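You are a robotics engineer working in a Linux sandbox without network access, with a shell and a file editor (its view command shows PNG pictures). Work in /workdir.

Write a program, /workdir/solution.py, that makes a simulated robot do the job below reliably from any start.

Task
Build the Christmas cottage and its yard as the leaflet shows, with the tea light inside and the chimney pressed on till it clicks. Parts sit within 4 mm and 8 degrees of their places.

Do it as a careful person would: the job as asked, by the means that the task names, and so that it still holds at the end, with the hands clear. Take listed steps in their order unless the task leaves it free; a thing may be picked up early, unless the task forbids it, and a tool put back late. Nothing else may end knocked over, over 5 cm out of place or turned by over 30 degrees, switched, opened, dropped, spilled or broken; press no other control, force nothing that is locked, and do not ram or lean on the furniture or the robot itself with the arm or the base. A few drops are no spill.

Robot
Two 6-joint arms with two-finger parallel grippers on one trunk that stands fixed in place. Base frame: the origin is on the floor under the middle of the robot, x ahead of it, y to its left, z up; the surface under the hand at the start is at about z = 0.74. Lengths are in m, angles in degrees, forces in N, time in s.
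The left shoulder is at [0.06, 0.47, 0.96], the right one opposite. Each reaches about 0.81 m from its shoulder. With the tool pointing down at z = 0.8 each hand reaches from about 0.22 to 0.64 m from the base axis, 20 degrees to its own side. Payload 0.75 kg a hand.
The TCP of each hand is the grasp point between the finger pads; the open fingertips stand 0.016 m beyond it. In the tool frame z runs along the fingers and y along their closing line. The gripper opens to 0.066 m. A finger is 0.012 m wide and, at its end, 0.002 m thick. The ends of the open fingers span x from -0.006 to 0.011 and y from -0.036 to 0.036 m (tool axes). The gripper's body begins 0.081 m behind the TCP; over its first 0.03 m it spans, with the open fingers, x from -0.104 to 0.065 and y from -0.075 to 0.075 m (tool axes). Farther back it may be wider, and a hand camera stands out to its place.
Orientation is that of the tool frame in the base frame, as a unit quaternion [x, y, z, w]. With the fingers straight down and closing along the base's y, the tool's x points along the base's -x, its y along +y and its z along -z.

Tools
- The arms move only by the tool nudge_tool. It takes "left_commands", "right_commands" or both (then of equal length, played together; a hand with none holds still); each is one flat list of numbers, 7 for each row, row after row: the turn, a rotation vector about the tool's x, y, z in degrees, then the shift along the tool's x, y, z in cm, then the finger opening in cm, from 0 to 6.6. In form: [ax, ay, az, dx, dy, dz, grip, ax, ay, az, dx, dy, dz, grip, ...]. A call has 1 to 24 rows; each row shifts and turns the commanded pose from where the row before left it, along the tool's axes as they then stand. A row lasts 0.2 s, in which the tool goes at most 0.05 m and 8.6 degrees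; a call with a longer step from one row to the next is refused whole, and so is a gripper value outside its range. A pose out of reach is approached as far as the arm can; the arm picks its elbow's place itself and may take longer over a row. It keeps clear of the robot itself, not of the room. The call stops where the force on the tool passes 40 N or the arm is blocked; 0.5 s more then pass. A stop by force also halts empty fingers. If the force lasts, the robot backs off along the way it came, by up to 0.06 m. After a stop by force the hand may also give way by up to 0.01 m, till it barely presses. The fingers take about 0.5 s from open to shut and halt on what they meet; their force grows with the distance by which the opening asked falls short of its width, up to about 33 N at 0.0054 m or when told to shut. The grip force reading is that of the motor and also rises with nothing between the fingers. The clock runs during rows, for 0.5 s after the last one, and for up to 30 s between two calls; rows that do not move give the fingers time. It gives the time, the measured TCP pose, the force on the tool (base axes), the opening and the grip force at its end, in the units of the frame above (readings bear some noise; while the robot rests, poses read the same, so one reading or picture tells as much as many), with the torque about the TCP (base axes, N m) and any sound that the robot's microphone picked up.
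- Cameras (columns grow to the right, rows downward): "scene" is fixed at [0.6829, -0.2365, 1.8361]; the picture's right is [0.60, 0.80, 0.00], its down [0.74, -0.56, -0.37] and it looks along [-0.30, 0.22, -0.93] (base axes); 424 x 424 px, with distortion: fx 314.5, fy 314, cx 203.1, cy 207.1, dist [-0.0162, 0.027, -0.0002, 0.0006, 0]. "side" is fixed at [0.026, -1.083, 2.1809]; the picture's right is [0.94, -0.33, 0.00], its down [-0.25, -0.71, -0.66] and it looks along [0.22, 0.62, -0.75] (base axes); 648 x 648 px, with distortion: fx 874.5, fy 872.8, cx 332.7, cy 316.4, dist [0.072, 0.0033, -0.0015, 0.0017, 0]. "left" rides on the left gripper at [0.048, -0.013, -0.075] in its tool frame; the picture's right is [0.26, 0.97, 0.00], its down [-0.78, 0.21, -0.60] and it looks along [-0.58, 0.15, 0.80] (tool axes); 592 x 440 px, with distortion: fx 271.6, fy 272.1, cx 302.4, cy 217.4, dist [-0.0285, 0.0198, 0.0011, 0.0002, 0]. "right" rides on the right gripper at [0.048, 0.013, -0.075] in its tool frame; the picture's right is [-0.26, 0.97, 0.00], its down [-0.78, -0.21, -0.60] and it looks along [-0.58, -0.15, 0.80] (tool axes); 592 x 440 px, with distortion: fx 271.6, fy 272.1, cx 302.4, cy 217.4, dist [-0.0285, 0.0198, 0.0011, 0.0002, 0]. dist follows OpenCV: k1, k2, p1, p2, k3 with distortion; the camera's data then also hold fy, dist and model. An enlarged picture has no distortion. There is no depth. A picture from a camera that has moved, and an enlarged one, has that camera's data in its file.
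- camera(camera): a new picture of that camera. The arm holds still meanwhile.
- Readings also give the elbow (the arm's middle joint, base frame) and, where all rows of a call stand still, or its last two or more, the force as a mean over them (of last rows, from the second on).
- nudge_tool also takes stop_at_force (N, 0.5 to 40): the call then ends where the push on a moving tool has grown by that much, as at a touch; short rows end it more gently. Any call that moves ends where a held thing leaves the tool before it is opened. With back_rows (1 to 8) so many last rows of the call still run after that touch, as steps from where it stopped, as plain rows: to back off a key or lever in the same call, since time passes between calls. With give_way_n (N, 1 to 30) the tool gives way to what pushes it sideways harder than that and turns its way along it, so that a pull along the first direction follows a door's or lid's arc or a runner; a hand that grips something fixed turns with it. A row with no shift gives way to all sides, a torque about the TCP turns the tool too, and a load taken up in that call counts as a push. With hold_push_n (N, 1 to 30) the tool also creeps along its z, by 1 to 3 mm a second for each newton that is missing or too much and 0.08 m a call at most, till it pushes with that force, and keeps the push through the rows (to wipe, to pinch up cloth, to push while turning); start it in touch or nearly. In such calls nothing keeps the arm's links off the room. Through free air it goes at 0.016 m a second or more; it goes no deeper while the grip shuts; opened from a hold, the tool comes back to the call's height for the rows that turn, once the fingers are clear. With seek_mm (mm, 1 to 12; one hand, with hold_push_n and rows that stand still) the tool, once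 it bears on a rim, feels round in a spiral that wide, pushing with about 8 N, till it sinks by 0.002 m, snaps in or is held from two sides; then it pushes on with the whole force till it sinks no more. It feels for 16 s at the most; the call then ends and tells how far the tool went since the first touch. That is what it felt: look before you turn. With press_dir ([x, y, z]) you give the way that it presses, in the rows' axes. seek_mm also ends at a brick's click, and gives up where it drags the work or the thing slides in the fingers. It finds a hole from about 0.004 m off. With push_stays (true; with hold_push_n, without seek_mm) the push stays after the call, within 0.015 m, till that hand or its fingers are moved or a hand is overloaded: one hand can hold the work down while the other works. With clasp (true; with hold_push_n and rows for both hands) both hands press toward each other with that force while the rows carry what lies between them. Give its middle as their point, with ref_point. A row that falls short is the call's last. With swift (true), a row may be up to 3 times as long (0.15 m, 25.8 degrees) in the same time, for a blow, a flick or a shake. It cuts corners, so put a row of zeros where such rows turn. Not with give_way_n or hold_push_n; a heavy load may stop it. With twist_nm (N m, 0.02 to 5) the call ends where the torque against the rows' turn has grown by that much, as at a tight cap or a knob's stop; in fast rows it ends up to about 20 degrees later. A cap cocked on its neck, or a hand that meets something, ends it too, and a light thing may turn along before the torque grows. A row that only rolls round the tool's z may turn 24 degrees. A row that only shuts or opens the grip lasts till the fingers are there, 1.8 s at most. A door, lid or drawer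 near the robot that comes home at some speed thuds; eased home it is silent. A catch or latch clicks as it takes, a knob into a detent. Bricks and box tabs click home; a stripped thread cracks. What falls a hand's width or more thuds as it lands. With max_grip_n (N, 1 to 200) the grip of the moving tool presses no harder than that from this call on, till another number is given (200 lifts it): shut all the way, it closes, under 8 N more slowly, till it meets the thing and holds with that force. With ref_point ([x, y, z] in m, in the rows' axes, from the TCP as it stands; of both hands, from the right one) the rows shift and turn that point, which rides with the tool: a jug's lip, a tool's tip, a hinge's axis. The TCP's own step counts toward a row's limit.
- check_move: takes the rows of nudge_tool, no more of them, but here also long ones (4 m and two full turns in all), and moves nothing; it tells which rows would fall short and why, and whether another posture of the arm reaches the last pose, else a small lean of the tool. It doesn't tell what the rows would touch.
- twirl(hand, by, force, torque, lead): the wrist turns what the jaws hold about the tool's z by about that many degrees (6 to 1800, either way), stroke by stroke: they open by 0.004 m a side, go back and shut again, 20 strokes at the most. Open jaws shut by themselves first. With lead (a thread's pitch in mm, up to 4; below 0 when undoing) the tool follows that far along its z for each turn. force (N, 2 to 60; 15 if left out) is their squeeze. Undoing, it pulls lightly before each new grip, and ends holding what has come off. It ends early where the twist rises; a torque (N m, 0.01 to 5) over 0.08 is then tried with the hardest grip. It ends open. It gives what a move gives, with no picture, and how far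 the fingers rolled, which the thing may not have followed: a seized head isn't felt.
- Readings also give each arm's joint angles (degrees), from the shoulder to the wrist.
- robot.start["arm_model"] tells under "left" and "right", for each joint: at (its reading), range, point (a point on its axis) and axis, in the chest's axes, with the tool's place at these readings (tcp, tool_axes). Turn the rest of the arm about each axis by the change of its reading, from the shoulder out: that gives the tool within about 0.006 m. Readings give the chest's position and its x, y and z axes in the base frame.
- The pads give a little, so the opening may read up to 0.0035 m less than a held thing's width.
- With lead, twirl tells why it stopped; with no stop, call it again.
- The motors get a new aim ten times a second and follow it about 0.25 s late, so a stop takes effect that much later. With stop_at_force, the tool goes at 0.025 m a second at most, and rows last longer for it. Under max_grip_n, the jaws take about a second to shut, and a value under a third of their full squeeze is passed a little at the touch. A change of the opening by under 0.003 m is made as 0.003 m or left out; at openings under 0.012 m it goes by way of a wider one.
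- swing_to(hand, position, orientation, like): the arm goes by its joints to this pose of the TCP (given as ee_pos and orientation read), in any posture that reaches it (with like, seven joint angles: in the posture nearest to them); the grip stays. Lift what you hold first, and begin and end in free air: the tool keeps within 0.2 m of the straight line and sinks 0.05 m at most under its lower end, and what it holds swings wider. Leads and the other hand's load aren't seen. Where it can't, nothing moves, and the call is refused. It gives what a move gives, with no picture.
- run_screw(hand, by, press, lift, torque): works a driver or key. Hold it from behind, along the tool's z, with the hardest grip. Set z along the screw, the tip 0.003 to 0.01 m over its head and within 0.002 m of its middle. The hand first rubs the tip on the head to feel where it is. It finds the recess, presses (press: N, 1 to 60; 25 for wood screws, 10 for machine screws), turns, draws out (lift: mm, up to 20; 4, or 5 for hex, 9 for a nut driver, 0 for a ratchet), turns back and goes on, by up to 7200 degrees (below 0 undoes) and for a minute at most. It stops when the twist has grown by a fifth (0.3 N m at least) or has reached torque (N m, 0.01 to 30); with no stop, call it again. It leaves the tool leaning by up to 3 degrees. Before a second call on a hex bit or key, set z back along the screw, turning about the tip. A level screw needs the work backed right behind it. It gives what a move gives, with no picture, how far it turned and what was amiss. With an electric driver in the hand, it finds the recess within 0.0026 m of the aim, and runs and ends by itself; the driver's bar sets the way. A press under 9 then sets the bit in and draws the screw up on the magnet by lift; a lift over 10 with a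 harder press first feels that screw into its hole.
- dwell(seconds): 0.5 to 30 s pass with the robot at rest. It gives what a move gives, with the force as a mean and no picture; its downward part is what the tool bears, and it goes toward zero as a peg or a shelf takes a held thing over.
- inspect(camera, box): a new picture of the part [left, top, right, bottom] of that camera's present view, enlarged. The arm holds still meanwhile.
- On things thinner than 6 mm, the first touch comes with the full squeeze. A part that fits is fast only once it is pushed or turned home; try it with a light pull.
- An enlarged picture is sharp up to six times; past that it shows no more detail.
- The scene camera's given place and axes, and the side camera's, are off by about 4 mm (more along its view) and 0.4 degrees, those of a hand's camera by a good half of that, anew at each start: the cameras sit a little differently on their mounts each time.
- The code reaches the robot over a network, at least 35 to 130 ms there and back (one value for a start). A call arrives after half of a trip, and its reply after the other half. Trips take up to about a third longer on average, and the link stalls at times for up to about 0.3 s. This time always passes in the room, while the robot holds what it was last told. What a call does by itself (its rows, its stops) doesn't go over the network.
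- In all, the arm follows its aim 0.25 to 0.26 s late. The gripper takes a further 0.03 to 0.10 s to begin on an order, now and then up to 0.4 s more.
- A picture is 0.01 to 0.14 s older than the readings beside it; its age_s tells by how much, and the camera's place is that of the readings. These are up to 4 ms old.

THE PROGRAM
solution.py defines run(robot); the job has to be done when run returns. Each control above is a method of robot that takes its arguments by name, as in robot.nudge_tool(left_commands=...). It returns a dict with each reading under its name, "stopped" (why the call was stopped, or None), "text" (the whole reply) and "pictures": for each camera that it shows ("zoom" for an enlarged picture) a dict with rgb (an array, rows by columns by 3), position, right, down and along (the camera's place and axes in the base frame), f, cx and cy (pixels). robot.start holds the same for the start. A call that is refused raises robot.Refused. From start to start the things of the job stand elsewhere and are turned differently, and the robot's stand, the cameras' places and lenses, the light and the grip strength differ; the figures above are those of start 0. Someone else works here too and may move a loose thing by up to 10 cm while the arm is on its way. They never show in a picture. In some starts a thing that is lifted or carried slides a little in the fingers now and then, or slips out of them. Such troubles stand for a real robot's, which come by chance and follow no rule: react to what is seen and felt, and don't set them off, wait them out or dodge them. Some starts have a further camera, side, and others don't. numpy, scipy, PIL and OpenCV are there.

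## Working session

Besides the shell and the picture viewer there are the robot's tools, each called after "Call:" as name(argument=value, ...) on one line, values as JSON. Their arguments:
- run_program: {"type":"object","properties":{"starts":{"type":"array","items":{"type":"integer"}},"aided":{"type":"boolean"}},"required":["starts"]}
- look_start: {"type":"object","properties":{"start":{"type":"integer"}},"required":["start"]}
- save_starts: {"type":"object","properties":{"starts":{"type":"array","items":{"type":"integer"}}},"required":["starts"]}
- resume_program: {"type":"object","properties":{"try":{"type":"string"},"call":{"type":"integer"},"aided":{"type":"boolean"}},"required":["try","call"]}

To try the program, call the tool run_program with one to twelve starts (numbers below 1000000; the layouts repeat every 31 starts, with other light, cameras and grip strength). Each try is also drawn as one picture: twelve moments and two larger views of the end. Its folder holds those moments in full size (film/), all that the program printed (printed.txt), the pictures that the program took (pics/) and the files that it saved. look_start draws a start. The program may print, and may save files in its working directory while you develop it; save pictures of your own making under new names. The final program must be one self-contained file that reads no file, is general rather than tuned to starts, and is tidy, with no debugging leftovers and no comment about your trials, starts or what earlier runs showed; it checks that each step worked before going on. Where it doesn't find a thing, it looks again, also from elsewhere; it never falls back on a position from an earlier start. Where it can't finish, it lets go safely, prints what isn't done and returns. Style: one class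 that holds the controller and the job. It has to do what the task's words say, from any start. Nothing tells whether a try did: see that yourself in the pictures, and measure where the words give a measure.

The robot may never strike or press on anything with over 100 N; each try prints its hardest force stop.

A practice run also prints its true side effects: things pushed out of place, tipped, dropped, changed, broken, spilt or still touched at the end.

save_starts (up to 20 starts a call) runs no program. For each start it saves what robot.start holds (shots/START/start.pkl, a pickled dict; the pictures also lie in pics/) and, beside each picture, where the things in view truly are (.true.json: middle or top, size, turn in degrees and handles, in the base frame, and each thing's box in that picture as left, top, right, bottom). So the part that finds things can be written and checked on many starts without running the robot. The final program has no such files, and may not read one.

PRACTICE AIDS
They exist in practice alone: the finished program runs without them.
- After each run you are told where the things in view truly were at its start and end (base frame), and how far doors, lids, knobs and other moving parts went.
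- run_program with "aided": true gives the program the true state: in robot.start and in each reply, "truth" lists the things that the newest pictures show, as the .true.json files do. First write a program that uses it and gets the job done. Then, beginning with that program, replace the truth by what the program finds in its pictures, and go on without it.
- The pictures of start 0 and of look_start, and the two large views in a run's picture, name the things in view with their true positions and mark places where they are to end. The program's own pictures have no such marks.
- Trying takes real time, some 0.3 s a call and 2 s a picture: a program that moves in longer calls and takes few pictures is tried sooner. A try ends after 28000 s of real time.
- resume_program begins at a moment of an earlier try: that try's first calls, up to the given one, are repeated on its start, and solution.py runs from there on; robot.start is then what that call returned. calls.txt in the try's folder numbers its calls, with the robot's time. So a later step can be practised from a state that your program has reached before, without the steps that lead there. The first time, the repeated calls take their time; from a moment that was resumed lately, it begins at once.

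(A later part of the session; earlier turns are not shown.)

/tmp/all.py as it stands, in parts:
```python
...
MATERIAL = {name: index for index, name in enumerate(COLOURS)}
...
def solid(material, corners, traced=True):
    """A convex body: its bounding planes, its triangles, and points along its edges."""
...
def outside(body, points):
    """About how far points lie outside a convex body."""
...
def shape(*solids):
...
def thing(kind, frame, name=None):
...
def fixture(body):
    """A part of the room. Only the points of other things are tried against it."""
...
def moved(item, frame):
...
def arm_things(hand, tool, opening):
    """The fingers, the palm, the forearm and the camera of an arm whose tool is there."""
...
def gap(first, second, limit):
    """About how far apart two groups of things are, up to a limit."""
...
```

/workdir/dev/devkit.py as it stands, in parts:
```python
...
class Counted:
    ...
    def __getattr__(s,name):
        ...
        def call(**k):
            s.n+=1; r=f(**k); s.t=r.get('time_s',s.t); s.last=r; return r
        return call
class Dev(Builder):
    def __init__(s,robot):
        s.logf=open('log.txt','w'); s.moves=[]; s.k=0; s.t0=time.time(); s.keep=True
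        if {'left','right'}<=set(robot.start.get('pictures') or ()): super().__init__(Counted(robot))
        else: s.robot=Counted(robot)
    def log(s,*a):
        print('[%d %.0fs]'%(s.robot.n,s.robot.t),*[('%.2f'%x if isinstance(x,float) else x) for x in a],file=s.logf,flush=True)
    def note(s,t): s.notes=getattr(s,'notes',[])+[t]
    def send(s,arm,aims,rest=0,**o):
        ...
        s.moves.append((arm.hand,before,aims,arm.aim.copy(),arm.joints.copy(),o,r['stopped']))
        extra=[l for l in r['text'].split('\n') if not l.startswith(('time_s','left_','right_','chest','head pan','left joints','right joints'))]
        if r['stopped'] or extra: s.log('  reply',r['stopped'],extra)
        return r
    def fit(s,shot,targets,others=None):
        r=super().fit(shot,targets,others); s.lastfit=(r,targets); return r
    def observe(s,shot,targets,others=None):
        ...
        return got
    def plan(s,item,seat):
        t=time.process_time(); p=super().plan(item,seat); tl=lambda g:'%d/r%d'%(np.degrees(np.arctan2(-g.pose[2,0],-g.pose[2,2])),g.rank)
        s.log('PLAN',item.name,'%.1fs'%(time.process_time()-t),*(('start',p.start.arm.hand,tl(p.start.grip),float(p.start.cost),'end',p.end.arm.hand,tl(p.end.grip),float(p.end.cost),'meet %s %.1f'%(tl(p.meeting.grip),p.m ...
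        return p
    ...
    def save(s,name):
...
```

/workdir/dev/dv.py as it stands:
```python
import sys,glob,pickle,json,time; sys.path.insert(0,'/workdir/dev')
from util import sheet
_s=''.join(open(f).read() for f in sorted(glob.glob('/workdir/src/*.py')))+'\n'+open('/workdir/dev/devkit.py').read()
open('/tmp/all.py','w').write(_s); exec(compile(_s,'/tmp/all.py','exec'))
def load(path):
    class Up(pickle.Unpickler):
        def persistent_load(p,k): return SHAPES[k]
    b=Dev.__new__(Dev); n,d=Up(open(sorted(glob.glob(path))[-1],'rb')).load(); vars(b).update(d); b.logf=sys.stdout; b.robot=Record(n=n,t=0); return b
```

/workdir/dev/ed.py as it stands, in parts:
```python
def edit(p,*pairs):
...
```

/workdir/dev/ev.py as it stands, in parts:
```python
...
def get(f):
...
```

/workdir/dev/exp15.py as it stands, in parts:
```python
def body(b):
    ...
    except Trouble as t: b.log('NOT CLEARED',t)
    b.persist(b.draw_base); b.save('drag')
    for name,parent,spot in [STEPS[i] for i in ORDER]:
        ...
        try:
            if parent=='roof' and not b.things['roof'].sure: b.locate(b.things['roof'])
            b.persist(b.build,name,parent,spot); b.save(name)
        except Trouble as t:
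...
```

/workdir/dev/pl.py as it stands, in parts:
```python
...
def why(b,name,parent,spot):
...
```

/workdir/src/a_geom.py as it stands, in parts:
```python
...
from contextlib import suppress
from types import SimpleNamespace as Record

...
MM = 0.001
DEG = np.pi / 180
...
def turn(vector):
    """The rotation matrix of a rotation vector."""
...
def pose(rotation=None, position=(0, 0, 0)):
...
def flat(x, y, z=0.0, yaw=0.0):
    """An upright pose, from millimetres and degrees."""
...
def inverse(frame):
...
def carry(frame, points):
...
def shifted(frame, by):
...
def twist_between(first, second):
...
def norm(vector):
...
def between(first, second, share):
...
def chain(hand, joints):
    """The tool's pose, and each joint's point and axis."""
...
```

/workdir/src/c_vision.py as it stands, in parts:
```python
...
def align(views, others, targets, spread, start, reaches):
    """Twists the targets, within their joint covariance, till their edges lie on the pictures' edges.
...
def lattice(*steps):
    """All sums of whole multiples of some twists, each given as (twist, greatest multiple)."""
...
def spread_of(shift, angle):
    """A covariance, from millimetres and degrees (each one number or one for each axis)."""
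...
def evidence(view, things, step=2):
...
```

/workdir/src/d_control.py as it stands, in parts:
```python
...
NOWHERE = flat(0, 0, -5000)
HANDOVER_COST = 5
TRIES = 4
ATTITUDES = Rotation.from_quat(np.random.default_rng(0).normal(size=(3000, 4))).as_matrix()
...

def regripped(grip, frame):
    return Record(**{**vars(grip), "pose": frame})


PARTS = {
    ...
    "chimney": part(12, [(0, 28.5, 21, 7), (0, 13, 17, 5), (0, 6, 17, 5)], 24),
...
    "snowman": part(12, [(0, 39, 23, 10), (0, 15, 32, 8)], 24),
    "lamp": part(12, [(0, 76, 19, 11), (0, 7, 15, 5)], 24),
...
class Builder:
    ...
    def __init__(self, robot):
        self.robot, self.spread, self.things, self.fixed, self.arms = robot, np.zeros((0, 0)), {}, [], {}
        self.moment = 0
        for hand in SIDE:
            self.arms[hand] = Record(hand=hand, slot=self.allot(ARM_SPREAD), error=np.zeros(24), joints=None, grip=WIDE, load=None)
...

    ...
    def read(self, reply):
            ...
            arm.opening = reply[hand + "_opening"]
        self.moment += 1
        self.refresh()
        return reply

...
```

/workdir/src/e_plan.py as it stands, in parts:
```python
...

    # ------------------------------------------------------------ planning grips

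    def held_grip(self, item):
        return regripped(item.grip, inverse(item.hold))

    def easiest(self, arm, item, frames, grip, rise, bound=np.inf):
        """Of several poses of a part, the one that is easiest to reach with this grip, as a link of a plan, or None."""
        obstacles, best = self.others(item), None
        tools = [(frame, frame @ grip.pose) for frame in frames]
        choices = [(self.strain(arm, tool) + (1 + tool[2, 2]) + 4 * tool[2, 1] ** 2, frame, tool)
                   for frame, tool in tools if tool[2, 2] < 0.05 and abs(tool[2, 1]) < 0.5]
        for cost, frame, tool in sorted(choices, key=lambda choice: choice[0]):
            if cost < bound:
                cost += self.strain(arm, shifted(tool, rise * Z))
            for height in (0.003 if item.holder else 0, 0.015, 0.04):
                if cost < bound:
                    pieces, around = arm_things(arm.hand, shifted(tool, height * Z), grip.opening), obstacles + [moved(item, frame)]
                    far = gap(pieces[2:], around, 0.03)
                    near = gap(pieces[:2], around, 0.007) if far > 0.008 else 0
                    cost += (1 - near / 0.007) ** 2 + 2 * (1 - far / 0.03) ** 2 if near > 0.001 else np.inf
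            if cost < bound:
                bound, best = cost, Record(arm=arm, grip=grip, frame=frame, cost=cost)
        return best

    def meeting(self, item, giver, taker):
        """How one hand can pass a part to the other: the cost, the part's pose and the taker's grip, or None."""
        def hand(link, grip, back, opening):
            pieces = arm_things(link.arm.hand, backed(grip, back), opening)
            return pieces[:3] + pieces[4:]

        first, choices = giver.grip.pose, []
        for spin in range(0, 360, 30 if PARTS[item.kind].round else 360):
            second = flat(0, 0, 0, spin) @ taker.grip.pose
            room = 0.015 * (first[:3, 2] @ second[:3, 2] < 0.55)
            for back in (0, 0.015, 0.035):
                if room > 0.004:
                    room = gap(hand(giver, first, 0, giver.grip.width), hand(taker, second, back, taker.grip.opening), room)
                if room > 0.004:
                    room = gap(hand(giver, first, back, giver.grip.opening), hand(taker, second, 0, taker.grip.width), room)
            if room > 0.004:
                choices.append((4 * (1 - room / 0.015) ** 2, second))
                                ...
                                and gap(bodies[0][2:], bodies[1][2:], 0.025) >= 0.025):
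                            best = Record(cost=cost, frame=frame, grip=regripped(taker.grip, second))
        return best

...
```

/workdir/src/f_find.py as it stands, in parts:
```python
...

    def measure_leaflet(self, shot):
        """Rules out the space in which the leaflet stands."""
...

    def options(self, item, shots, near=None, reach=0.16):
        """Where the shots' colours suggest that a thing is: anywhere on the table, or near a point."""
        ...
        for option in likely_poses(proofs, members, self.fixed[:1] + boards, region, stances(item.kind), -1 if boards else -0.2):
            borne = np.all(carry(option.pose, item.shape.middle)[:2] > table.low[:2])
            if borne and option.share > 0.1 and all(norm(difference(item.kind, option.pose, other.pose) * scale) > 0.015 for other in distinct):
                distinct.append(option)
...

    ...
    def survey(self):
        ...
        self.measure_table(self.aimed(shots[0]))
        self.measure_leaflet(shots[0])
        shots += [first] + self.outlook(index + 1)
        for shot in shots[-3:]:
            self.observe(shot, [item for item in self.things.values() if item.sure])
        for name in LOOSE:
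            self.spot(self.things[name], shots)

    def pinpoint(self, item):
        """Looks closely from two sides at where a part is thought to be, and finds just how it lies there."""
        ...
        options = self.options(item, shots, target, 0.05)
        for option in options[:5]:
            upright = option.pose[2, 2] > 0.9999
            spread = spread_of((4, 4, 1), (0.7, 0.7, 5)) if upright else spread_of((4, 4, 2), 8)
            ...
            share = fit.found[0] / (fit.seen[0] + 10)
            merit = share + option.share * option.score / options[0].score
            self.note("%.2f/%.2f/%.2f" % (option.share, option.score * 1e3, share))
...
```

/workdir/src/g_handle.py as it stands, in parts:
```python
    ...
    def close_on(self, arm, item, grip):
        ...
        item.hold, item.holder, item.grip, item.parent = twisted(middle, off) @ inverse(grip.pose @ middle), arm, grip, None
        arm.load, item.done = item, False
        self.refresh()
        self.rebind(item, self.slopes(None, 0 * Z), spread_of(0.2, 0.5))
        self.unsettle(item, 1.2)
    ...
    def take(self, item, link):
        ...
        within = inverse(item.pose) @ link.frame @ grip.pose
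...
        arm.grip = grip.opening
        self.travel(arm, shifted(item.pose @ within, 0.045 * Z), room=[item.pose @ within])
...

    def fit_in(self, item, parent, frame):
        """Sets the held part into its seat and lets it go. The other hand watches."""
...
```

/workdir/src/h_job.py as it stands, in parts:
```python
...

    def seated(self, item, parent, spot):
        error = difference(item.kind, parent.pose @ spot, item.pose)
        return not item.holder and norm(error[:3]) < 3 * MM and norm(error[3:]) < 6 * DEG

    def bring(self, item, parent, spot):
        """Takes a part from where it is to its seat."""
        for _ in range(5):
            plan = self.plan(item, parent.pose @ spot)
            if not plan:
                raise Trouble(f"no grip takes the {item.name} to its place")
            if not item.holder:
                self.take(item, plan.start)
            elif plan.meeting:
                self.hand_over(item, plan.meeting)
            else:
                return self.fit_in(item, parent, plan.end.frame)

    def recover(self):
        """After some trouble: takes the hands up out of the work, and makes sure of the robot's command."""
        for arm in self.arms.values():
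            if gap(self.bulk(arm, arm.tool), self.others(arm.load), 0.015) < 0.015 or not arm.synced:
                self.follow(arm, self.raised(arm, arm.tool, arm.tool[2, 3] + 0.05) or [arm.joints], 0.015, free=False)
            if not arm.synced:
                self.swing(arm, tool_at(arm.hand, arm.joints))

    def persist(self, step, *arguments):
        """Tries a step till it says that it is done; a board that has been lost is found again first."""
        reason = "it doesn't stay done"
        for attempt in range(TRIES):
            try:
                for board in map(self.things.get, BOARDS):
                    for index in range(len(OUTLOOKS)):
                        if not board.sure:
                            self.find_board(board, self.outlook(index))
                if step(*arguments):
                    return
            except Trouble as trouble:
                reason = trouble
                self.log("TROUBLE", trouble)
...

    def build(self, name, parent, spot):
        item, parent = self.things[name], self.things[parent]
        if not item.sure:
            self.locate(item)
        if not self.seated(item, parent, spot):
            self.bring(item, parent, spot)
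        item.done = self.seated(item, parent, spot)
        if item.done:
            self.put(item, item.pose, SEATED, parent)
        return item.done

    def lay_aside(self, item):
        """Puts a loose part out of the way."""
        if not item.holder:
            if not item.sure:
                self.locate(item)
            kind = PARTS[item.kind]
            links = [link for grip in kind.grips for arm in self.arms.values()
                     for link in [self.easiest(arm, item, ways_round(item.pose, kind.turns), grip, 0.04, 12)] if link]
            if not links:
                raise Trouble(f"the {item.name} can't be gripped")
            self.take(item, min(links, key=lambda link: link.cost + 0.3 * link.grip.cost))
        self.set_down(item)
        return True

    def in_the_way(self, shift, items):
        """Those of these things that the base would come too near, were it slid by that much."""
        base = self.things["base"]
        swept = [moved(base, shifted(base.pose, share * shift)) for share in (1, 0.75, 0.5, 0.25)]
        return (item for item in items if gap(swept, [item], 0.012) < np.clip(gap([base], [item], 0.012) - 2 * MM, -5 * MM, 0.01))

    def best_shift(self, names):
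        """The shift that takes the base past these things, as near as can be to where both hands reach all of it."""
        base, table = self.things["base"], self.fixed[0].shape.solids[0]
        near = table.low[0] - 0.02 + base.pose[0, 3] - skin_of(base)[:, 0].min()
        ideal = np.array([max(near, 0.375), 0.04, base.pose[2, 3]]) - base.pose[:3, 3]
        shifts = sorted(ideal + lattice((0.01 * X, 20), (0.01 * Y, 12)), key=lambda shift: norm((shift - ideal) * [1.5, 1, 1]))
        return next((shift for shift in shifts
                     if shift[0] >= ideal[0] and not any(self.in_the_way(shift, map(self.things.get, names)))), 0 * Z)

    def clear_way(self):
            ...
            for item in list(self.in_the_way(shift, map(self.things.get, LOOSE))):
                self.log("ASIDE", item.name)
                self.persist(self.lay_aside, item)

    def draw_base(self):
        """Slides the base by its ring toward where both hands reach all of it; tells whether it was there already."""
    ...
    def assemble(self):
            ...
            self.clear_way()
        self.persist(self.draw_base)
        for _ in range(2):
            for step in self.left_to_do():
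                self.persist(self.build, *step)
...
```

```bash
cd /workdir && export OMP_NUM_THREADS=1 OPENBLAS_NUM_THREADS=1 && python - <<'E'
import sys; sys.path.insert(0,'dev')
from ed import *
# ---- shapes and holds
edit('src/d_control.py',
('''    "green tree": part(12, [(0, 66, 25, 9), (0, 40, 30, 8), (0, 6.5, 22, 8)], 24, play=10),
    "red tree": part(12, [(0, 52, 25, 9), (0, 32, 29, 8), (0, 6.5, 22, 8)], 24, play=10),
    "pink tree": part(12, [(0, 40, 25, 9), (0, 6.5, 22, 8)], 24, play=10),
''','''    "green tree": part(12, [(0, 66, 25, 9), (0, 38, 35, 8), (0, 88, 15, 8), (0, 6.5, 22, 8)], 24, play=10),
    "red tree": part(12, [(0, 52, 25, 9), (0, 30, 34, 8), (0, 71, 15, 8), (0, 6.5, 22, 8)], 24, play=10),
    "pink tree": part(12, [(0, 40, 25, 9), (0, 27, 31, 7), (0, 56, 15, 8), (0, 6.5, 22, 8)], 24, play=10),
'''),
('''HANDOVER_COST = 5
''','''HANDOVER_COST, STOPOVER_COST = 5, 5
FLAT_FOOTED = ("tea light", "chimney", "roof")
'''),
('''def regripped(grip, frame):
    return Record(**{**vars(grip), "pose": frame})
''','''def altered(record, **changes):
    return Record(**{**vars(record), **changes})
'''),
('''        self.moment = 0
''','''        self.moment, self.clicked = 0, False
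'''),
('''        self.moment += 1
''','''        self.moment += 1
        self.clicked |= any(sound in reply["text"] for sound in ("snap", "click"))
'''))
between('src/e_plan.py','    # ------------------------------------------------------------ planning grips','    def meeting(','''    # ------------------------------------------------------------ planning grips

    def held_grip(self, item):
        return altered(item.grip, pose=inverse(item.hold))

    def easiest(self, arm, item, frames, grip, rise, bound=np.inf):
        """Of several poses of a part, the one that is easiest to reach with this grip, as a link of a plan, or None.

        Where the open fingers have no room, a narrower opening is tried.
        """
        obstacles, best = self.others(item), None
        tools = [(frame, frame @ grip.pose) for frame in frames]
        choices = [(self.strain(arm, tool) + (1 + tool[2, 2]) + 4 * tool[2, 1] ** 2, frame, tool)
                   for frame, tool in tools if tool[2, 2] < 0.05 and abs(tool[2, 1]) < 0.5]
        for effort, frame, tool in sorted(choices, key=lambda choice: choice[0]):
            if effort >= bound:
                break
            effort += self.strain(arm, shifted(tool, rise * Z))
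            for cost, opening in ((effort, grip.opening), (effort + 1, grip.width + 9 * MM)):
                for height in (0.003 if item.holder else 0, 0.015, 0.04):
                    if cost < bound:
                        pieces = arm_things(arm.hand, shifted(tool, height * Z), opening)
                        far = gap(pieces[2:], obstacles + [moved(item, frame)], 0.03)
                        near = min(gap(pieces[:2], obstacles, 0.007), 2 * gap(pieces[:2], [moved(item, frame)], 0.004)) if far > 0.008 else 0
                        cost += (1 - near / 0.007) ** 2 + 2 * (1 - far / 0.03) ** 2 if near > 0.001 else np.inf
                if cost < bound:
                    bound, best = cost, Record(arm=arm, grip=grip, frame=frame, opening=opening, cost=cost)
        return best

    def free_places(self, item, around, margin):
        """Upright poses of a part on level ground and away from other things, those nearest to a point first."""
        table, supports = self.fixed[0].shape.solids[0], self.fixed[:1] + [self.things[name] for name in BOARDS]
        others, places = self.others(item), TABLE_GRID[::5, ::5].reshape(-1, 3)
        places = places[np.all((places > table.low + 0.06)[:, :2] & (places < table.high - 0.06)[:, :2], 1)]
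        heights = ground(supports, places[:, None] + lattice((X, 1), (Y, 1)) * item.shape.radius)
        places = np.c_[places[:, :2], heights[:, 0]][np.ptp(heights, axis=1) < MM]
        for place in places[np.argsort(norm(places[:, :2] - around[:2]))]:
            probe = [moved(item, pose(None, place + (0.004 - item.shape.skin[:, 2].min()) * Z))]
            if gap(probe, supports, 0.003) >= 0.003 and gap(probe, self.others(item, *supports), margin) >= margin:
                yield shifted(probe[0].pose, -0.004 * Z)

'''.replace('others, places = self.others(item), TABLE','places = TABLE'))
edit('src/e_plan.py',('regripped(taker.grip, second)','altered(taker.grip, pose=second)'))
between('src/e_plan.py','    def plan(',None,'''    def plan(self, item, goals, rise, care=1.0):
        """The next step in taking a part to one of some poses, or None.

        That is one grip for the whole way, or the first of some grips by the hands in turn, or a grip with which
        the part is stood somewhere else and taken anew. `care` tells how much a good last grip is worth.
        """
        kind, arms = PARTS[item.kind], list(self.arms.values())
        held = item.holder and Record(arm=item.holder, cost=0, grip=self.held_grip(item))
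        choices = [(arm, grip) for grip in kind.grips for arm in arms]
        source = Record(frames=ways_round(item.pose, kind.turns if kind.round else 1), rise=0.04, links={})
        goal, meetings = Record(frames=goals, rise=rise, links={}), {}

        def link(place, arm, grip):
            if held and place is source:
                return held
            if (arm.hand, id(grip)) not in place.links:
                place.links[arm.hand, id(grip)] = self.easiest(arm, item, place.frames, grip, place.rise, 12)
            return place.links[arm.hand, id(grip)]

        def direct(first, second, weight, best):
            for arm, grip in [(held.arm, held.grip)] if held and first is source else choices:
                cost = weight * grip.cost
                start = cost < best.cost and link(first, arm, grip)
                end = start and cost + start.cost < best.cost and link(second, arm, grip)
                if end and cost + start.cost + end.cost < best.cost:
                    best = Record(start=start, end=end, meeting=None, stopover=False, cost=cost + start.cost + end.cost)
            return best

        def passing(giver, taker):
            if (id(giver), id(taker)) not in meetings:
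                meetings[id(giver), id(taker)] = self.meeting(item, giver, taker)
            return meetings[id(giver), id(taker)]

        best = direct(source, goal, care, Record(start=None, cost=np.inf))
        if best.start and (held or best.cost < HANDOVER_COST + 1):
            return best
        starts = [held] if held else list(filter(None, (link(source, *choice) for choice in choices)))
        ends = list(filter(None, (link(goal, arm, grip) for arm, grip in choices if starts and care * grip.cost < 6)))
        if item.kind in FLAT_FOOTED and ends:
            for around in ([0.3, -0.05], [0.3, 0.05], [0.42, 0], [0.36, -0.25], [0.36, 0.25]):
                for frame in islice(self.free_places(item, np.array(around), 0.02), 1):
                    stop = Record(frames=ways_round(frame, 12), rise=0.04, links={})
                    there = direct(source, stop, 0.2, Record(start=None, cost=best.cost - STOPOVER_COST))
                    onward = direct(stop, goal, care, Record(start=None, cost=best.cost - STOPOVER_COST - there.cost))
                    if there.start and onward.start:
                        best = altered(there, stopover=True, cost=STOPOVER_COST + there.cost + onward.cost)
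        chains = [(start, end) for start in starts for end in ends if start.arm is not end.arm]
        aids = {arm.hand: [Record(arm=self.partner(arm), grip=grip) for grip in kind.grips if abs(grip.pose[2, 2]) < 0.6]
                for arm in arms}
        chains += [(start, aid, end) for start in sorted(starts, key=lambda start: start.cost)[:4]
                   for end in sorted((end for end in ends if end.arm is start.arm), key=lambda end: end.cost + end.grip.cost)[:3]
                   for aid in aids[start.arm.hand]]
        costs = [links[0].cost + HANDOVER_COST * (len(links) - 1) + links[-1].cost + care * links[-1].grip.cost for links in chains]
        for cost, links in sorted(zip(costs, chains), key=lambda chain: chain[0]):
            if cost > best.cost - 0.5 or len(meetings) > 3000:
                break
            for giver, taker in zip(links, links[1:]):
                cost = cost + passing(giver, taker).cost if cost < best.cost and passing(giver, taker) else np.inf
            if cost < best.cost:
                best = Record(start=links[0], end=links[-1], meeting=passing(*links[:2]), stopover=False, cost=cost)
        return best if best.start else None

''')
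edit('src/a_geom.py',('from types import','from itertools import islice\nfrom types import'))
# ---- finding
between('src/f_find.py','    def measure_leaflet(','    def options(','''    def measure_leaflet(self, shots):
        """Rules out the space in which the leaflet stands: the largest patch of the table that is hidden in all shots."""
        seen, bare = np.zeros((2,) + TABLE_GRID.shape[:2], bool)
        for shot in shots:
            proof = evidence(self.aimed(shot).views[0], self.others())
            row, column, plain = cells(proof, TABLE_GRID)
            seen |= plain
            bare |= plain & (proof.cost[row, column, MATERIAL["table"]] < 1.2)
        inside = (outside(self.fixed[0].shape.solids[0], TABLE_GRID - 0.02 * Z + 0.05 * Y) < 0) & (TABLE_GRID[..., 1] > -0.2)
        hidden = seen & inside & ~ndimage.binary_opening(bare, iterations=2) & (TABLE_GRID[..., 0] < 0.9)
        labels, count = ndimage.label(ndimage.binary_opening(hidden, np.ones((9, 9))))
        if count:
            patch = TABLE_GRID[labels == 1 + np.bincount(labels.ravel())[1:].argmax()] / MM
            foot = patch[patch[:, 0] < patch[:, 0].min() + 120]
            foot = foot[ConvexHull(foot[:, :2]).vertices]
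            self.fixed.append(fixture(solid("hand", [point + [x, y, z] for point in foot for y in (-15, 15)
                                                     for x, z in ((-8, 0), (80, 320), (300, 320), (300, 0))], False)))

''')
edit('src/f_find.py',('''        self.measure_leaflet(shots[0])
        shots += [first] + self.outlook(index + 1)
        for shot in shots[-3:]:
            self.observe(shot, [item for item in self.things.values() if item.sure])
        for name in LOOSE:
            self.spot(self.things[name], shots)
''','''        shots += [first] + self.outlook(index + 1)
        for shot in shots[-3:]:
            self.observe(shot, [item for item in self.things.values() if item.sure])
        self.measure_leaflet(shots)
        for name in LOOSE:
            self.spot(self.things[name], shots)
'''),
('''            borne = np.all(carry(option.pose, item.shape.middle)[:2] > table.low[:2])
''','''            borne = outside(table, carry(option.pose, item.shape.middle) * [1, 1, 0] + [0, 0.01, TABLE_TOP - 0.015]) < 0
'''),
('''        for option in options[:5]:
            upright''','''        for option in options[:5] + [Record(pose=item.pose, share=0.35, score=options[0].score if options else 1)]:
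            upright'''),
('''option.share * option.score / options[0].score''','''option.share * option.score / (options or [option])[0].score'''))
# ---- handling
edit('src/g_handle.py',('''        grip = regripped(grip, within)
''','''        grip = altered(grip, pose=within, opening=link.opening)
'''),
('''        arm.load, item.done = item, False
''','''        arm.load, item.done = item, False
        self.clicked &= item.kind != "chimney"
'''))
between('src/g_handle.py','    def fit_in(',None,'''    def fit_in(self, item, parent, link):
        """Sets the held part into its seat and lets it go. The other hand watches."""
        arm, helper, entry = item.holder, self.partner(item.holder), PARTS[item.kind].entry
        spot, base = inverse(parent.pose) @ link.frame, self.things["base"]
        support = base if parent.name == "roof" else parent
        feet = item.shape.skin[item.shape.skin[:, 2] < item.shape.skin[:, 2].min() + MM]

        def over(height, aside=0 * Z):
            return shifted(parent.pose @ spot, height * Z + aside) @ inverse(item.hold)

        def error():
            return twist_between(parent.pose @ spot, item.pose)

        def entered():
            heights = (carry(item.pose, feet) - carry(parent.pose @ spot, feet))[:, 2]
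            return error()[2] < max(entry - 0.0035, 0.0025) and (item.kind in FLAT_FOOTED or heights.max() < entry - 0.002)

        def look(close=False, size=0):
            mouth = carry(shifted(parent.pose @ spot, entry * Z), item.shape.skin[item.shape.skin[:, 2] < 0.02])
            self.unsettle(support, min(size, 0.7))
            self.unsettle(item, size)
            self.confirm(watchers, [support, item], np.vstack([mouth, skin_of(item)]) if close else None)

        self.travel(arm, over(entry + 0.03), room=[over(0)])
        busy = [piece for height in (0, entry + 0.03) for piece in arm_things(arm.hand, over(height), link.opening)]
        views = self.viewpoints(helper, [moved(item, shifted(link.frame, height * Z)) for height in (entry, 0)],
                                link.frame[:3, 3] + (entry + feet[0, 2]) * Z, 0.2, over(0)[:3, 1], busy)
        watchers = [helper, arm] if self.watch_from(views, alone=True) else [arm]
        look(size=2)
        link = self.easiest(arm, item, [parent.pose @ spot], self.held_grip(item), entry + 0.01)
        if not link:
            raise Trouble(f"the {item.name} sits badly in the fingers")
        drift = 0 * Z
        for attempt in range(16):
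            aside = turn(Z * 2.4 * attempt) @ X * 0.8 * MM * (attempt > 7) - drift
            self.move(arm, over(entry + 0.013), pace=0.01, rest=2)
            if attempt % 4 == 0:
                look(close=True)
            for height in (0.008, 0.003):
                self.move(arm, over(entry + height, aside), pace=0.005)
            self.log("hover", error() * U)
            self.move(arm, over(entry - 0.0015, aside), pace=0.003, free=False)
            self.log("touch", error() * U)
            drift += 0.25 * error()[:3] * [1, 1, 0]
            self.press(arm, arm.aim, 4.5)
            self.log("press", error() * U)
            sunk = entered()
            if sunk and np.ptp(feet[:, 0]) > 0.05:
                look(size=1.5)
                self.log("level", error() * U)
            if entered() and self.lower(arm, over, error, look):
                break
            self.move(arm, shifted(arm.tool, (entry + 0.02 - error()[2]) * Z), pace=0.008, rest=0, free=False)
            if sunk or attempt % 4 == 1:
                look(size=1)
        else:
            raise Trouble(f"the {item.name} doesn't go in")
        self.let_go(arm, link.opening, parent)
        self.unsettle(support, 1)
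        self.confirm(watchers, [support, item], skin_of(item))
        self.log("RESULT", item.name, error() * U)

    def lower(self, arm, over, error, look):
        """Lowers a part that has begun to go in; tells whether it got down to its seat."""
        jams, enough = 0, (0.0015, 0.004, 0.005) if PARTS[arm.load.kind].round else (0.0015, 0.002, 0.0025)
        while jams < 3:
            height = error()[2] - 0.012 if error()[2] > 0.016 else -0.002 - 0.0015 * jams
            self.move(arm, over(height), pace=0.006, free=False)
            self.log("lower", height * 1e3, error() * U)
            if height < 0 or error()[2] > height + 0.004:
                look(size=0.7)
                self.log("lowered", error() * U)
                if error()[2] < enough[jams]:
                    return True
                if norm(error()[3:]) > 5 * DEG and not PARTS[arm.load.kind].round:
                    break
                jams += 1
        return False

    def press_home(self, item):
        """Presses the chimney down with the shut fingers, ever harder, till it is heard to click."""
        top = item.shape.skin[:, 2].max()
        grips = [Record(pose=grip_pose(Z * (top + 0.006), 0, 0, tilt), width=0, opening=0.006) for tilt in (0, 15, -15, 30, -30, 45, -45)]
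        links = [self.easiest(arm, item, ways_round(item.pose, 24), grip, 0.04) for arm in self.arms.values() for grip in grips]
        if not any(links):
            raise Trouble(f"the {item.name} can't be pressed")
        link = min(filter(None, links), key=lambda link: link.cost - 6 * (link.frame @ link.grip.pose)[2, 2] ** 2)
        arm, within = link.arm, inverse(item.pose) @ link.frame @ link.grip.pose
        arm.grip = 0.04
        self.travel(arm, shifted(item.pose @ within, 0.035 * Z), room=[item.pose @ within])
        self.confirm([arm], [self.things["base"], item], skin_of(item))
        arm.grip = 0.004
        for height in (0.01, 0, -0.007):
            self.move(arm, shifted(item.pose @ within, height * Z), pace=0.006, free=height >= 0)
        start = arm.aim
        for force in (6, 12, 18, 24, 30, 36):
            reply = self.press(arm, start, force)
            self.log("home", force, (inverse(item.pose) @ arm.tool @ inverse(within))[:3, 3] * 1e3, reply[arm.hand + "_ft_force"])
            if self.clicked or reply["stopped"] or carry(arm.tool, 0.017 * Z)[2] < item.pose[2, 3] + top - 0.01:
                break
        self.press(arm, start, 0)
        arm.grip = 0.04
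        self.move(arm, shifted(item.pose @ within, 0.035 * Z), pace=0.012, rest=2, free=False)
        self.unsettle(item, 2)
        self.confirm([arm], [self.things["base"], item], skin_of(item))
        self.log("HOME", error := difference(item.kind, self.things["roof"].pose @ flat(0, 0, 60.5), item.pose) * U)

    def set_down(self, item, link):
        """Puts the held part down on level ground."""
        arm = item.holder
        self.travel(arm, shifted(link.frame, 0.04 * Z) @ inverse(item.hold), room=[link.frame @ inverse(item.hold)])
        self.unsettle(item, 2)
        self.look([arm], [item], skin_of(item))
        for height in (0.012, -0.001):
            self.move(arm, shifted(link.frame, height * Z) @ inverse(item.hold), pace=0.006, free=height > 0)
        self.let_go(arm, link.opening)
        self.confirm([arm], [item], skin_of(item))

    def let_go(self, arm, opening, parent=None):
        """Opens the fingers and draws them up, clear of the part."""
        item = self.unload(arm, spread_of(1.5, 2), parent)
        self.set_grip(arm, opening)
        rise = skin_of(item)[:, 2].max() - carry(arm.tool, PADS)[2] + 0.025
        self.move(arm, shifted(arm.tool, min(rise, 0.04) * Z), pace=0.012, rest=2)

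''')
# ---- the job
between('src/h_job.py','    def seated(','    def recover(','''    def seated(self, item, parent, spot):
        error = difference(item.kind, parent.pose @ spot, item.pose)
        return not item.holder and norm(error[:2]) < 3 * MM and abs(error[2]) < 3.5 * MM and norm(error[3:]) < 6 * DEG

    def plan_for(self, item, seat):
        return self.plan(item, ways_round(seat, PARTS[item.kind].turns), PARTS[item.kind].entry + 0.02)

    def plan_aside(self, item):
        """A plan that takes a part away from the base, to stand or lie there."""
        for around in ([0.45, -0.5], [0.45, -0.3], [0.4, 0.4]):
            for place in islice(self.free_places(item, np.array(around), 0.04), 1):
                level, goals = skin_of(moved(item, place))[:, 2].min(), ways_round(place, 12) * (item.kind in FLAT_FOOTED)
                for yaw in range(0, 360, 30) if item.kind not in ("tea light", "roof") else ():
                    for frame in ways_round(flat(0, 0, 0, yaw) @ pose(turn(X * (104 if "tree" in item.kind else 92) * DEG)), 4):
                        lying = moved(item, frame)
                        goals.append(shifted(frame, np.r_[(place[:3, 3] - middle_of(lying))[:2], level - skin_of(lying)[:, 2].min()]))
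                plan = self.plan(item, goals, 0.04, care=0.1)
                if plan:
                    return plan
        return None

    def bring(self, item, planner):
        """Gets a part into the hand that can take it to its goal, and gives the last link of the plan."""
        for _ in range(8):
            plan = planner()
            if not plan:
                raise Trouble(f"no grip takes the {item.name} to its place")
            if not item.holder:
                self.take(item, plan.start)
            elif plan.meeting:
                self.hand_over(item, plan.meeting)
            elif plan.stopover:
                self.set_down(item, plan.end)
            else:
                return plan.end
        raise Trouble(f"the {item.name} doesn't get into a useful grip")

''')
between('src/h_job.py','    def build(','    def in_the_way(','''    def build(self, name, parent, spot):
        """Does one step of the leaflet; tells whether the part is now in its place."""
        item, parent = self.things[name], self.things[parent]
        for piece in (parent, item):
            if not piece.sure:
                self.locate(piece)
        if not self.seated(item, parent, spot):
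            if not self.plan_for(item, parent.pose @ spot):
                self.make_room(item, parent.pose @ spot)
            self.fit_in(item, parent, self.bring(item, lambda: self.plan_for(item, parent.pose @ spot)))
        if name == "chimney" and not self.clicked and self.seated(item, parent, spot):
            self.press_home(item)
        item.done = self.seated(item, parent, spot) and (name != "chimney" or self.clicked)
        if item.done:
            self.put(item, item.pose, SEATED, parent)
        return item.done

    def lay_aside(self, item):
        """Puts a part out of the way."""
        if not item.sure:
            self.locate(item)
        self.log("ASIDE", item.name)
        self.set_down(item, self.bring(item, lambda: self.plan_aside(item)))
        return True

    def make_room(self, item, seat):
        """For a part that can't be taken to its seat: lays aside a neighbour that hinders it, or else the part itself."""
        for other in map(self.things.get, LOOSE + ("snowman", "lamp")):
            if not (item.holder or other is item or other.done) and gap([other], [item, moved(item, seat)], 0.09) < 0.09:
                frame, other.pose = other.pose, NOWHERE
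                hinders, other.pose = self.plan_for(item, seat), frame
                if hinders:
                    return self.persist(self.lay_aside, other)
        return self.persist(self.lay_aside, item)

    def think_ahead(self):
        """Lays aside the loose parts that the cottage would put out of reach before their turn."""
        seats, built = {"base": self.things["base"].pose}, []
        for name, parent, spot in STEPS:
            item, seats[name] = self.things[name], seats[parent] @ spot
            if name in LOOSE[1:] and gap([item], built, 0.12) < 0.12:
                room, self.fixed = self.fixed, self.fixed + built
                plan, self.fixed = self.plan_for(item, seats[name]), room
                if not plan or plan.start.cost > 5:
                    with suppress(Trouble):
                        self.persist(self.lay_aside, item)
            built.append(thing(item.kind, seats[name]))

''')
edit('src/h_job.py',('''                self.log("ASIDE", item.name)
                self.persist(self.lay_aside, item)

    def draw_base''','''                self.persist(self.lay_aside, item)

    def draw_base'''),
('''        self.persist(self.draw_base)
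''','''        self.persist(self.draw_base)
        self.think_ahead()
'''))
edit('dev/devkit.py',('''    def plan(s,item,seat):
        t=time.process_time(); p=super().plan(item,seat);''','''    def plan(s,item,*a,**k):
        t=time.process_time(); p=super().plan(item,*a,**k);'''),
("""if p.meeting else '')""","""if p.meeting else 'STOP %s'%(p.end.frame[:3,3]*1e3).round() if p.stopover else '','= %.1f'%p.cost)"""),
("""        extra=[l for l in r['text'].split('\\n') if not l.startswith(('time_s','left_','right_','chest','head pan','left joints','right joints'))]
        if r['stopped'] or extra: s.log('  reply',r['stopped'],extra)
        return r
""","""        return r
    def read(s,r):
        extra=[l for l in r['text'].split('\\n') if not l.startswith(('time_s','left_','right_','chest','head pan','left joints','right joints','stops so far'))]
        if s.robot.n and extra: s.log('  reply',extra,*([r['left_ft_force'],r['right_ft_force']] if r['stopped'] else []))
        return super().read(r)
    def hand_over(s,item,meeting):
        super().hand_over(item,meeting); s.log('passed',item.name)
"""))
edit('dev/sm',("elif t.startswith('  reply') and not t.startswith(('  reply None []',\"  reply None ['head\"))","elif t.startswith('  reply')"))
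edit('dev/exp15.py',("b.persist(b.draw_base); b.save('drag')","b.persist(b.draw_base); b.save('drag'); b.think_ahead()"),
("            if parent=='roof' and not b.things['roof'].sure: b.locate(b.things['roof'])\n",""))
E
grep -n "regripped" src/*.py; cd dev; cat > t20.py <<'E'
from ev import *
d=get('/workdir/runs/023_start9/see/044.pkl'); t=d.things['post 2']; a=align([d.view],[o for o in d.things.values() if o is not t]+d.fixed,[t],spread_of(1,1),np.zeros(6),(5,2.5)); print(a.found,a.seen)
for f,n in (('023_start4/cp_failtealight*','tea light'),('023_start4/cp_failredtree*','red tree'),('023_start8/cp_failpinktree*','pink tree'),('023_start5/cp_failgreentree*','green tree'),('022_start0/cp_failchimney*','chimney'),('022_start0/cp_failfence2*','fence 2')):
    b=load('../runs/'+f); _,p,s=next(x for x in STEPS if x[0]==n); b.plan_for(b.things[n],b.things[p].pose@s)
b=load('../runs/023_start8/cp_drag*'); b.plan_aside(b.things['chimney']); b.plan_aside(b.things['red tree']); b.plan_aside(b.things['tea light'])
E
python t20.py
```

```text
[71.] [116]
[220 0s] PLAN tea light 0.9s start right -20/r0 0.71 end right -20/r0 2.67  = 4.4
[541 0s] PLAN red tree 3.8s start right 105/r3 0.00 end left 29/r2 1.20 meet 29/r2 0.0 = 7.4
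[543 0s] PLAN pink tree 8.6s none
[770 0s] PLAN green tree 5.3s start right -90/r1 0.00 end left 10/r2 0.02 meet 10/r2 0.0 = 6.0
[355 0s] PLAN chimney 5.4s start right 90/r2 1.46 end left 20/r0 0.06 meet 20/r0 1.4 = 7.9
[169 0s] PLAN fence 2 3.2s start right 45/r1 0.60 end left -20/r2 1.10 meet -20/r2 0.0 = 8.7
```

```bash
cd /workdir && tar czf bak/ctx7b.tgz src dev/*.py && export OMP_NUM_THREADS=1 OPENBLAS_NUM_THREADS=1 && cd dev && cat > t20.py <<'E'
from pl import *
b=load('../runs/023_start8/cp_drag*'); it=b.things['chimney']
sup=b.fixed[:1]+[b.things[n] for n in BOARDS]
p=np.array([[.45,-.4,.74]]); print(ground(sup,p[:,None]+lattice((X,1),(Y,1))*it.shape.radius), b.fixed[0].shape.solids[0].low,b.fixed[0].shape.solids[0].high)
probe=[moved(it,pose(None,[.45,-.4,.744]))]; print(gap(probe,sup,.003),gap(probe,b.others(it,*sup),.04))
b=load('../runs/023_start8/cp_failpinktree*'); why(b,'pink tree','base',flat(-100,-20))
it=b.things['pink tree']; kind=PARTS[it.kind]; L,R=b.arms['left'],b.arms['right']
tl=lambda g:'%d/r%d'%(round(np.degrees(np.arctan2(-g.pose[2,0],-g.pose[2,2]))),g.rank)
T=[g for g in kind.grips if b.easiest(R,it,ways_round(it.pose,24),g,.04,12)]; S=[g for g in kind.grips if b.easiest(L,it,ways_round(b.things['base'].pose@flat(-100,-20),24),g,.03,12)]
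print(*map(tl,T)); print(*map(tl,S))
E
python t20.py
```

```text
[[0.74 0.74 0.74 0.74 0.74 0.74 0.74 0.74 0.74]] [ 0.22 -0.48  0.71] [1.2  0.71 0.74]
0.003 0.0039000000000000146
pink tree [ 529.3  -182.92  786.01] axis [-0.02  0.03  1.  ] seat [465.68 135.91 760.02]
  left take 0 []
  left set 31 ['0.0 10 r2', '0.1 20 r2', '0.1 20 r0', '0.1 -20 r2', '0.1 29 r0', '0.1 29 r2', '0.1 -29 r2', '0.1 29 r1']
  right take 32 ['0.0 0 r0', '0.0 0 r1', '0.0 0 r2', '0.0 10 r1', '0.0 -10 r1', '0.0 -10 r0', '0.0 -10 r2', '0.0 10 r0']
  right set 0 []
10/r0 20/r0 30/r0 0/r0 -10/r0 45/r0 -20/r0 10/r1 20/r1 10/r2 20/r2 30/r1 0/r1 30/r2 0/r2 -10/r1 -10/r2 -30/r0 60/r0 45/r1 45/r2 -20/r1 -20/r2 -30/r1 60/r1 -30/r2 60/r2 -45/r0 -45/r1 -45/r2 75/r2 -60/r2
10/r0 20/r0 30/r0 -10/r0 45/r0 -20/r0 10/r1 20/r1 10/r2 20/r2 30/r1 30/r2 0/r2 -10/r1 -10/r2 -30/r0 60/r0 45/r1 45/r2 -20/r1 -20/r2 -30/r1 60/r1 -30/r2 60/r2 -45/r0 -45/r1 -45/r2 75/r2 -60/r0 -60/r2
```

```bash
cd /workdir && wc -l src/*.py
```

```text
   143 src/a_geom.py
   241 src/b_shapes.py
   319 src/c_vision.py
   418 src/d_control.py
   255 src/e_plan.py
   204 src/f_find.py
   195 src/g_handle.py
   224 src/h_job.py
  1999 total
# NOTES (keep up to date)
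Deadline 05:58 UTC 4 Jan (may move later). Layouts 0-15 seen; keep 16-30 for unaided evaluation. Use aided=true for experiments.
```

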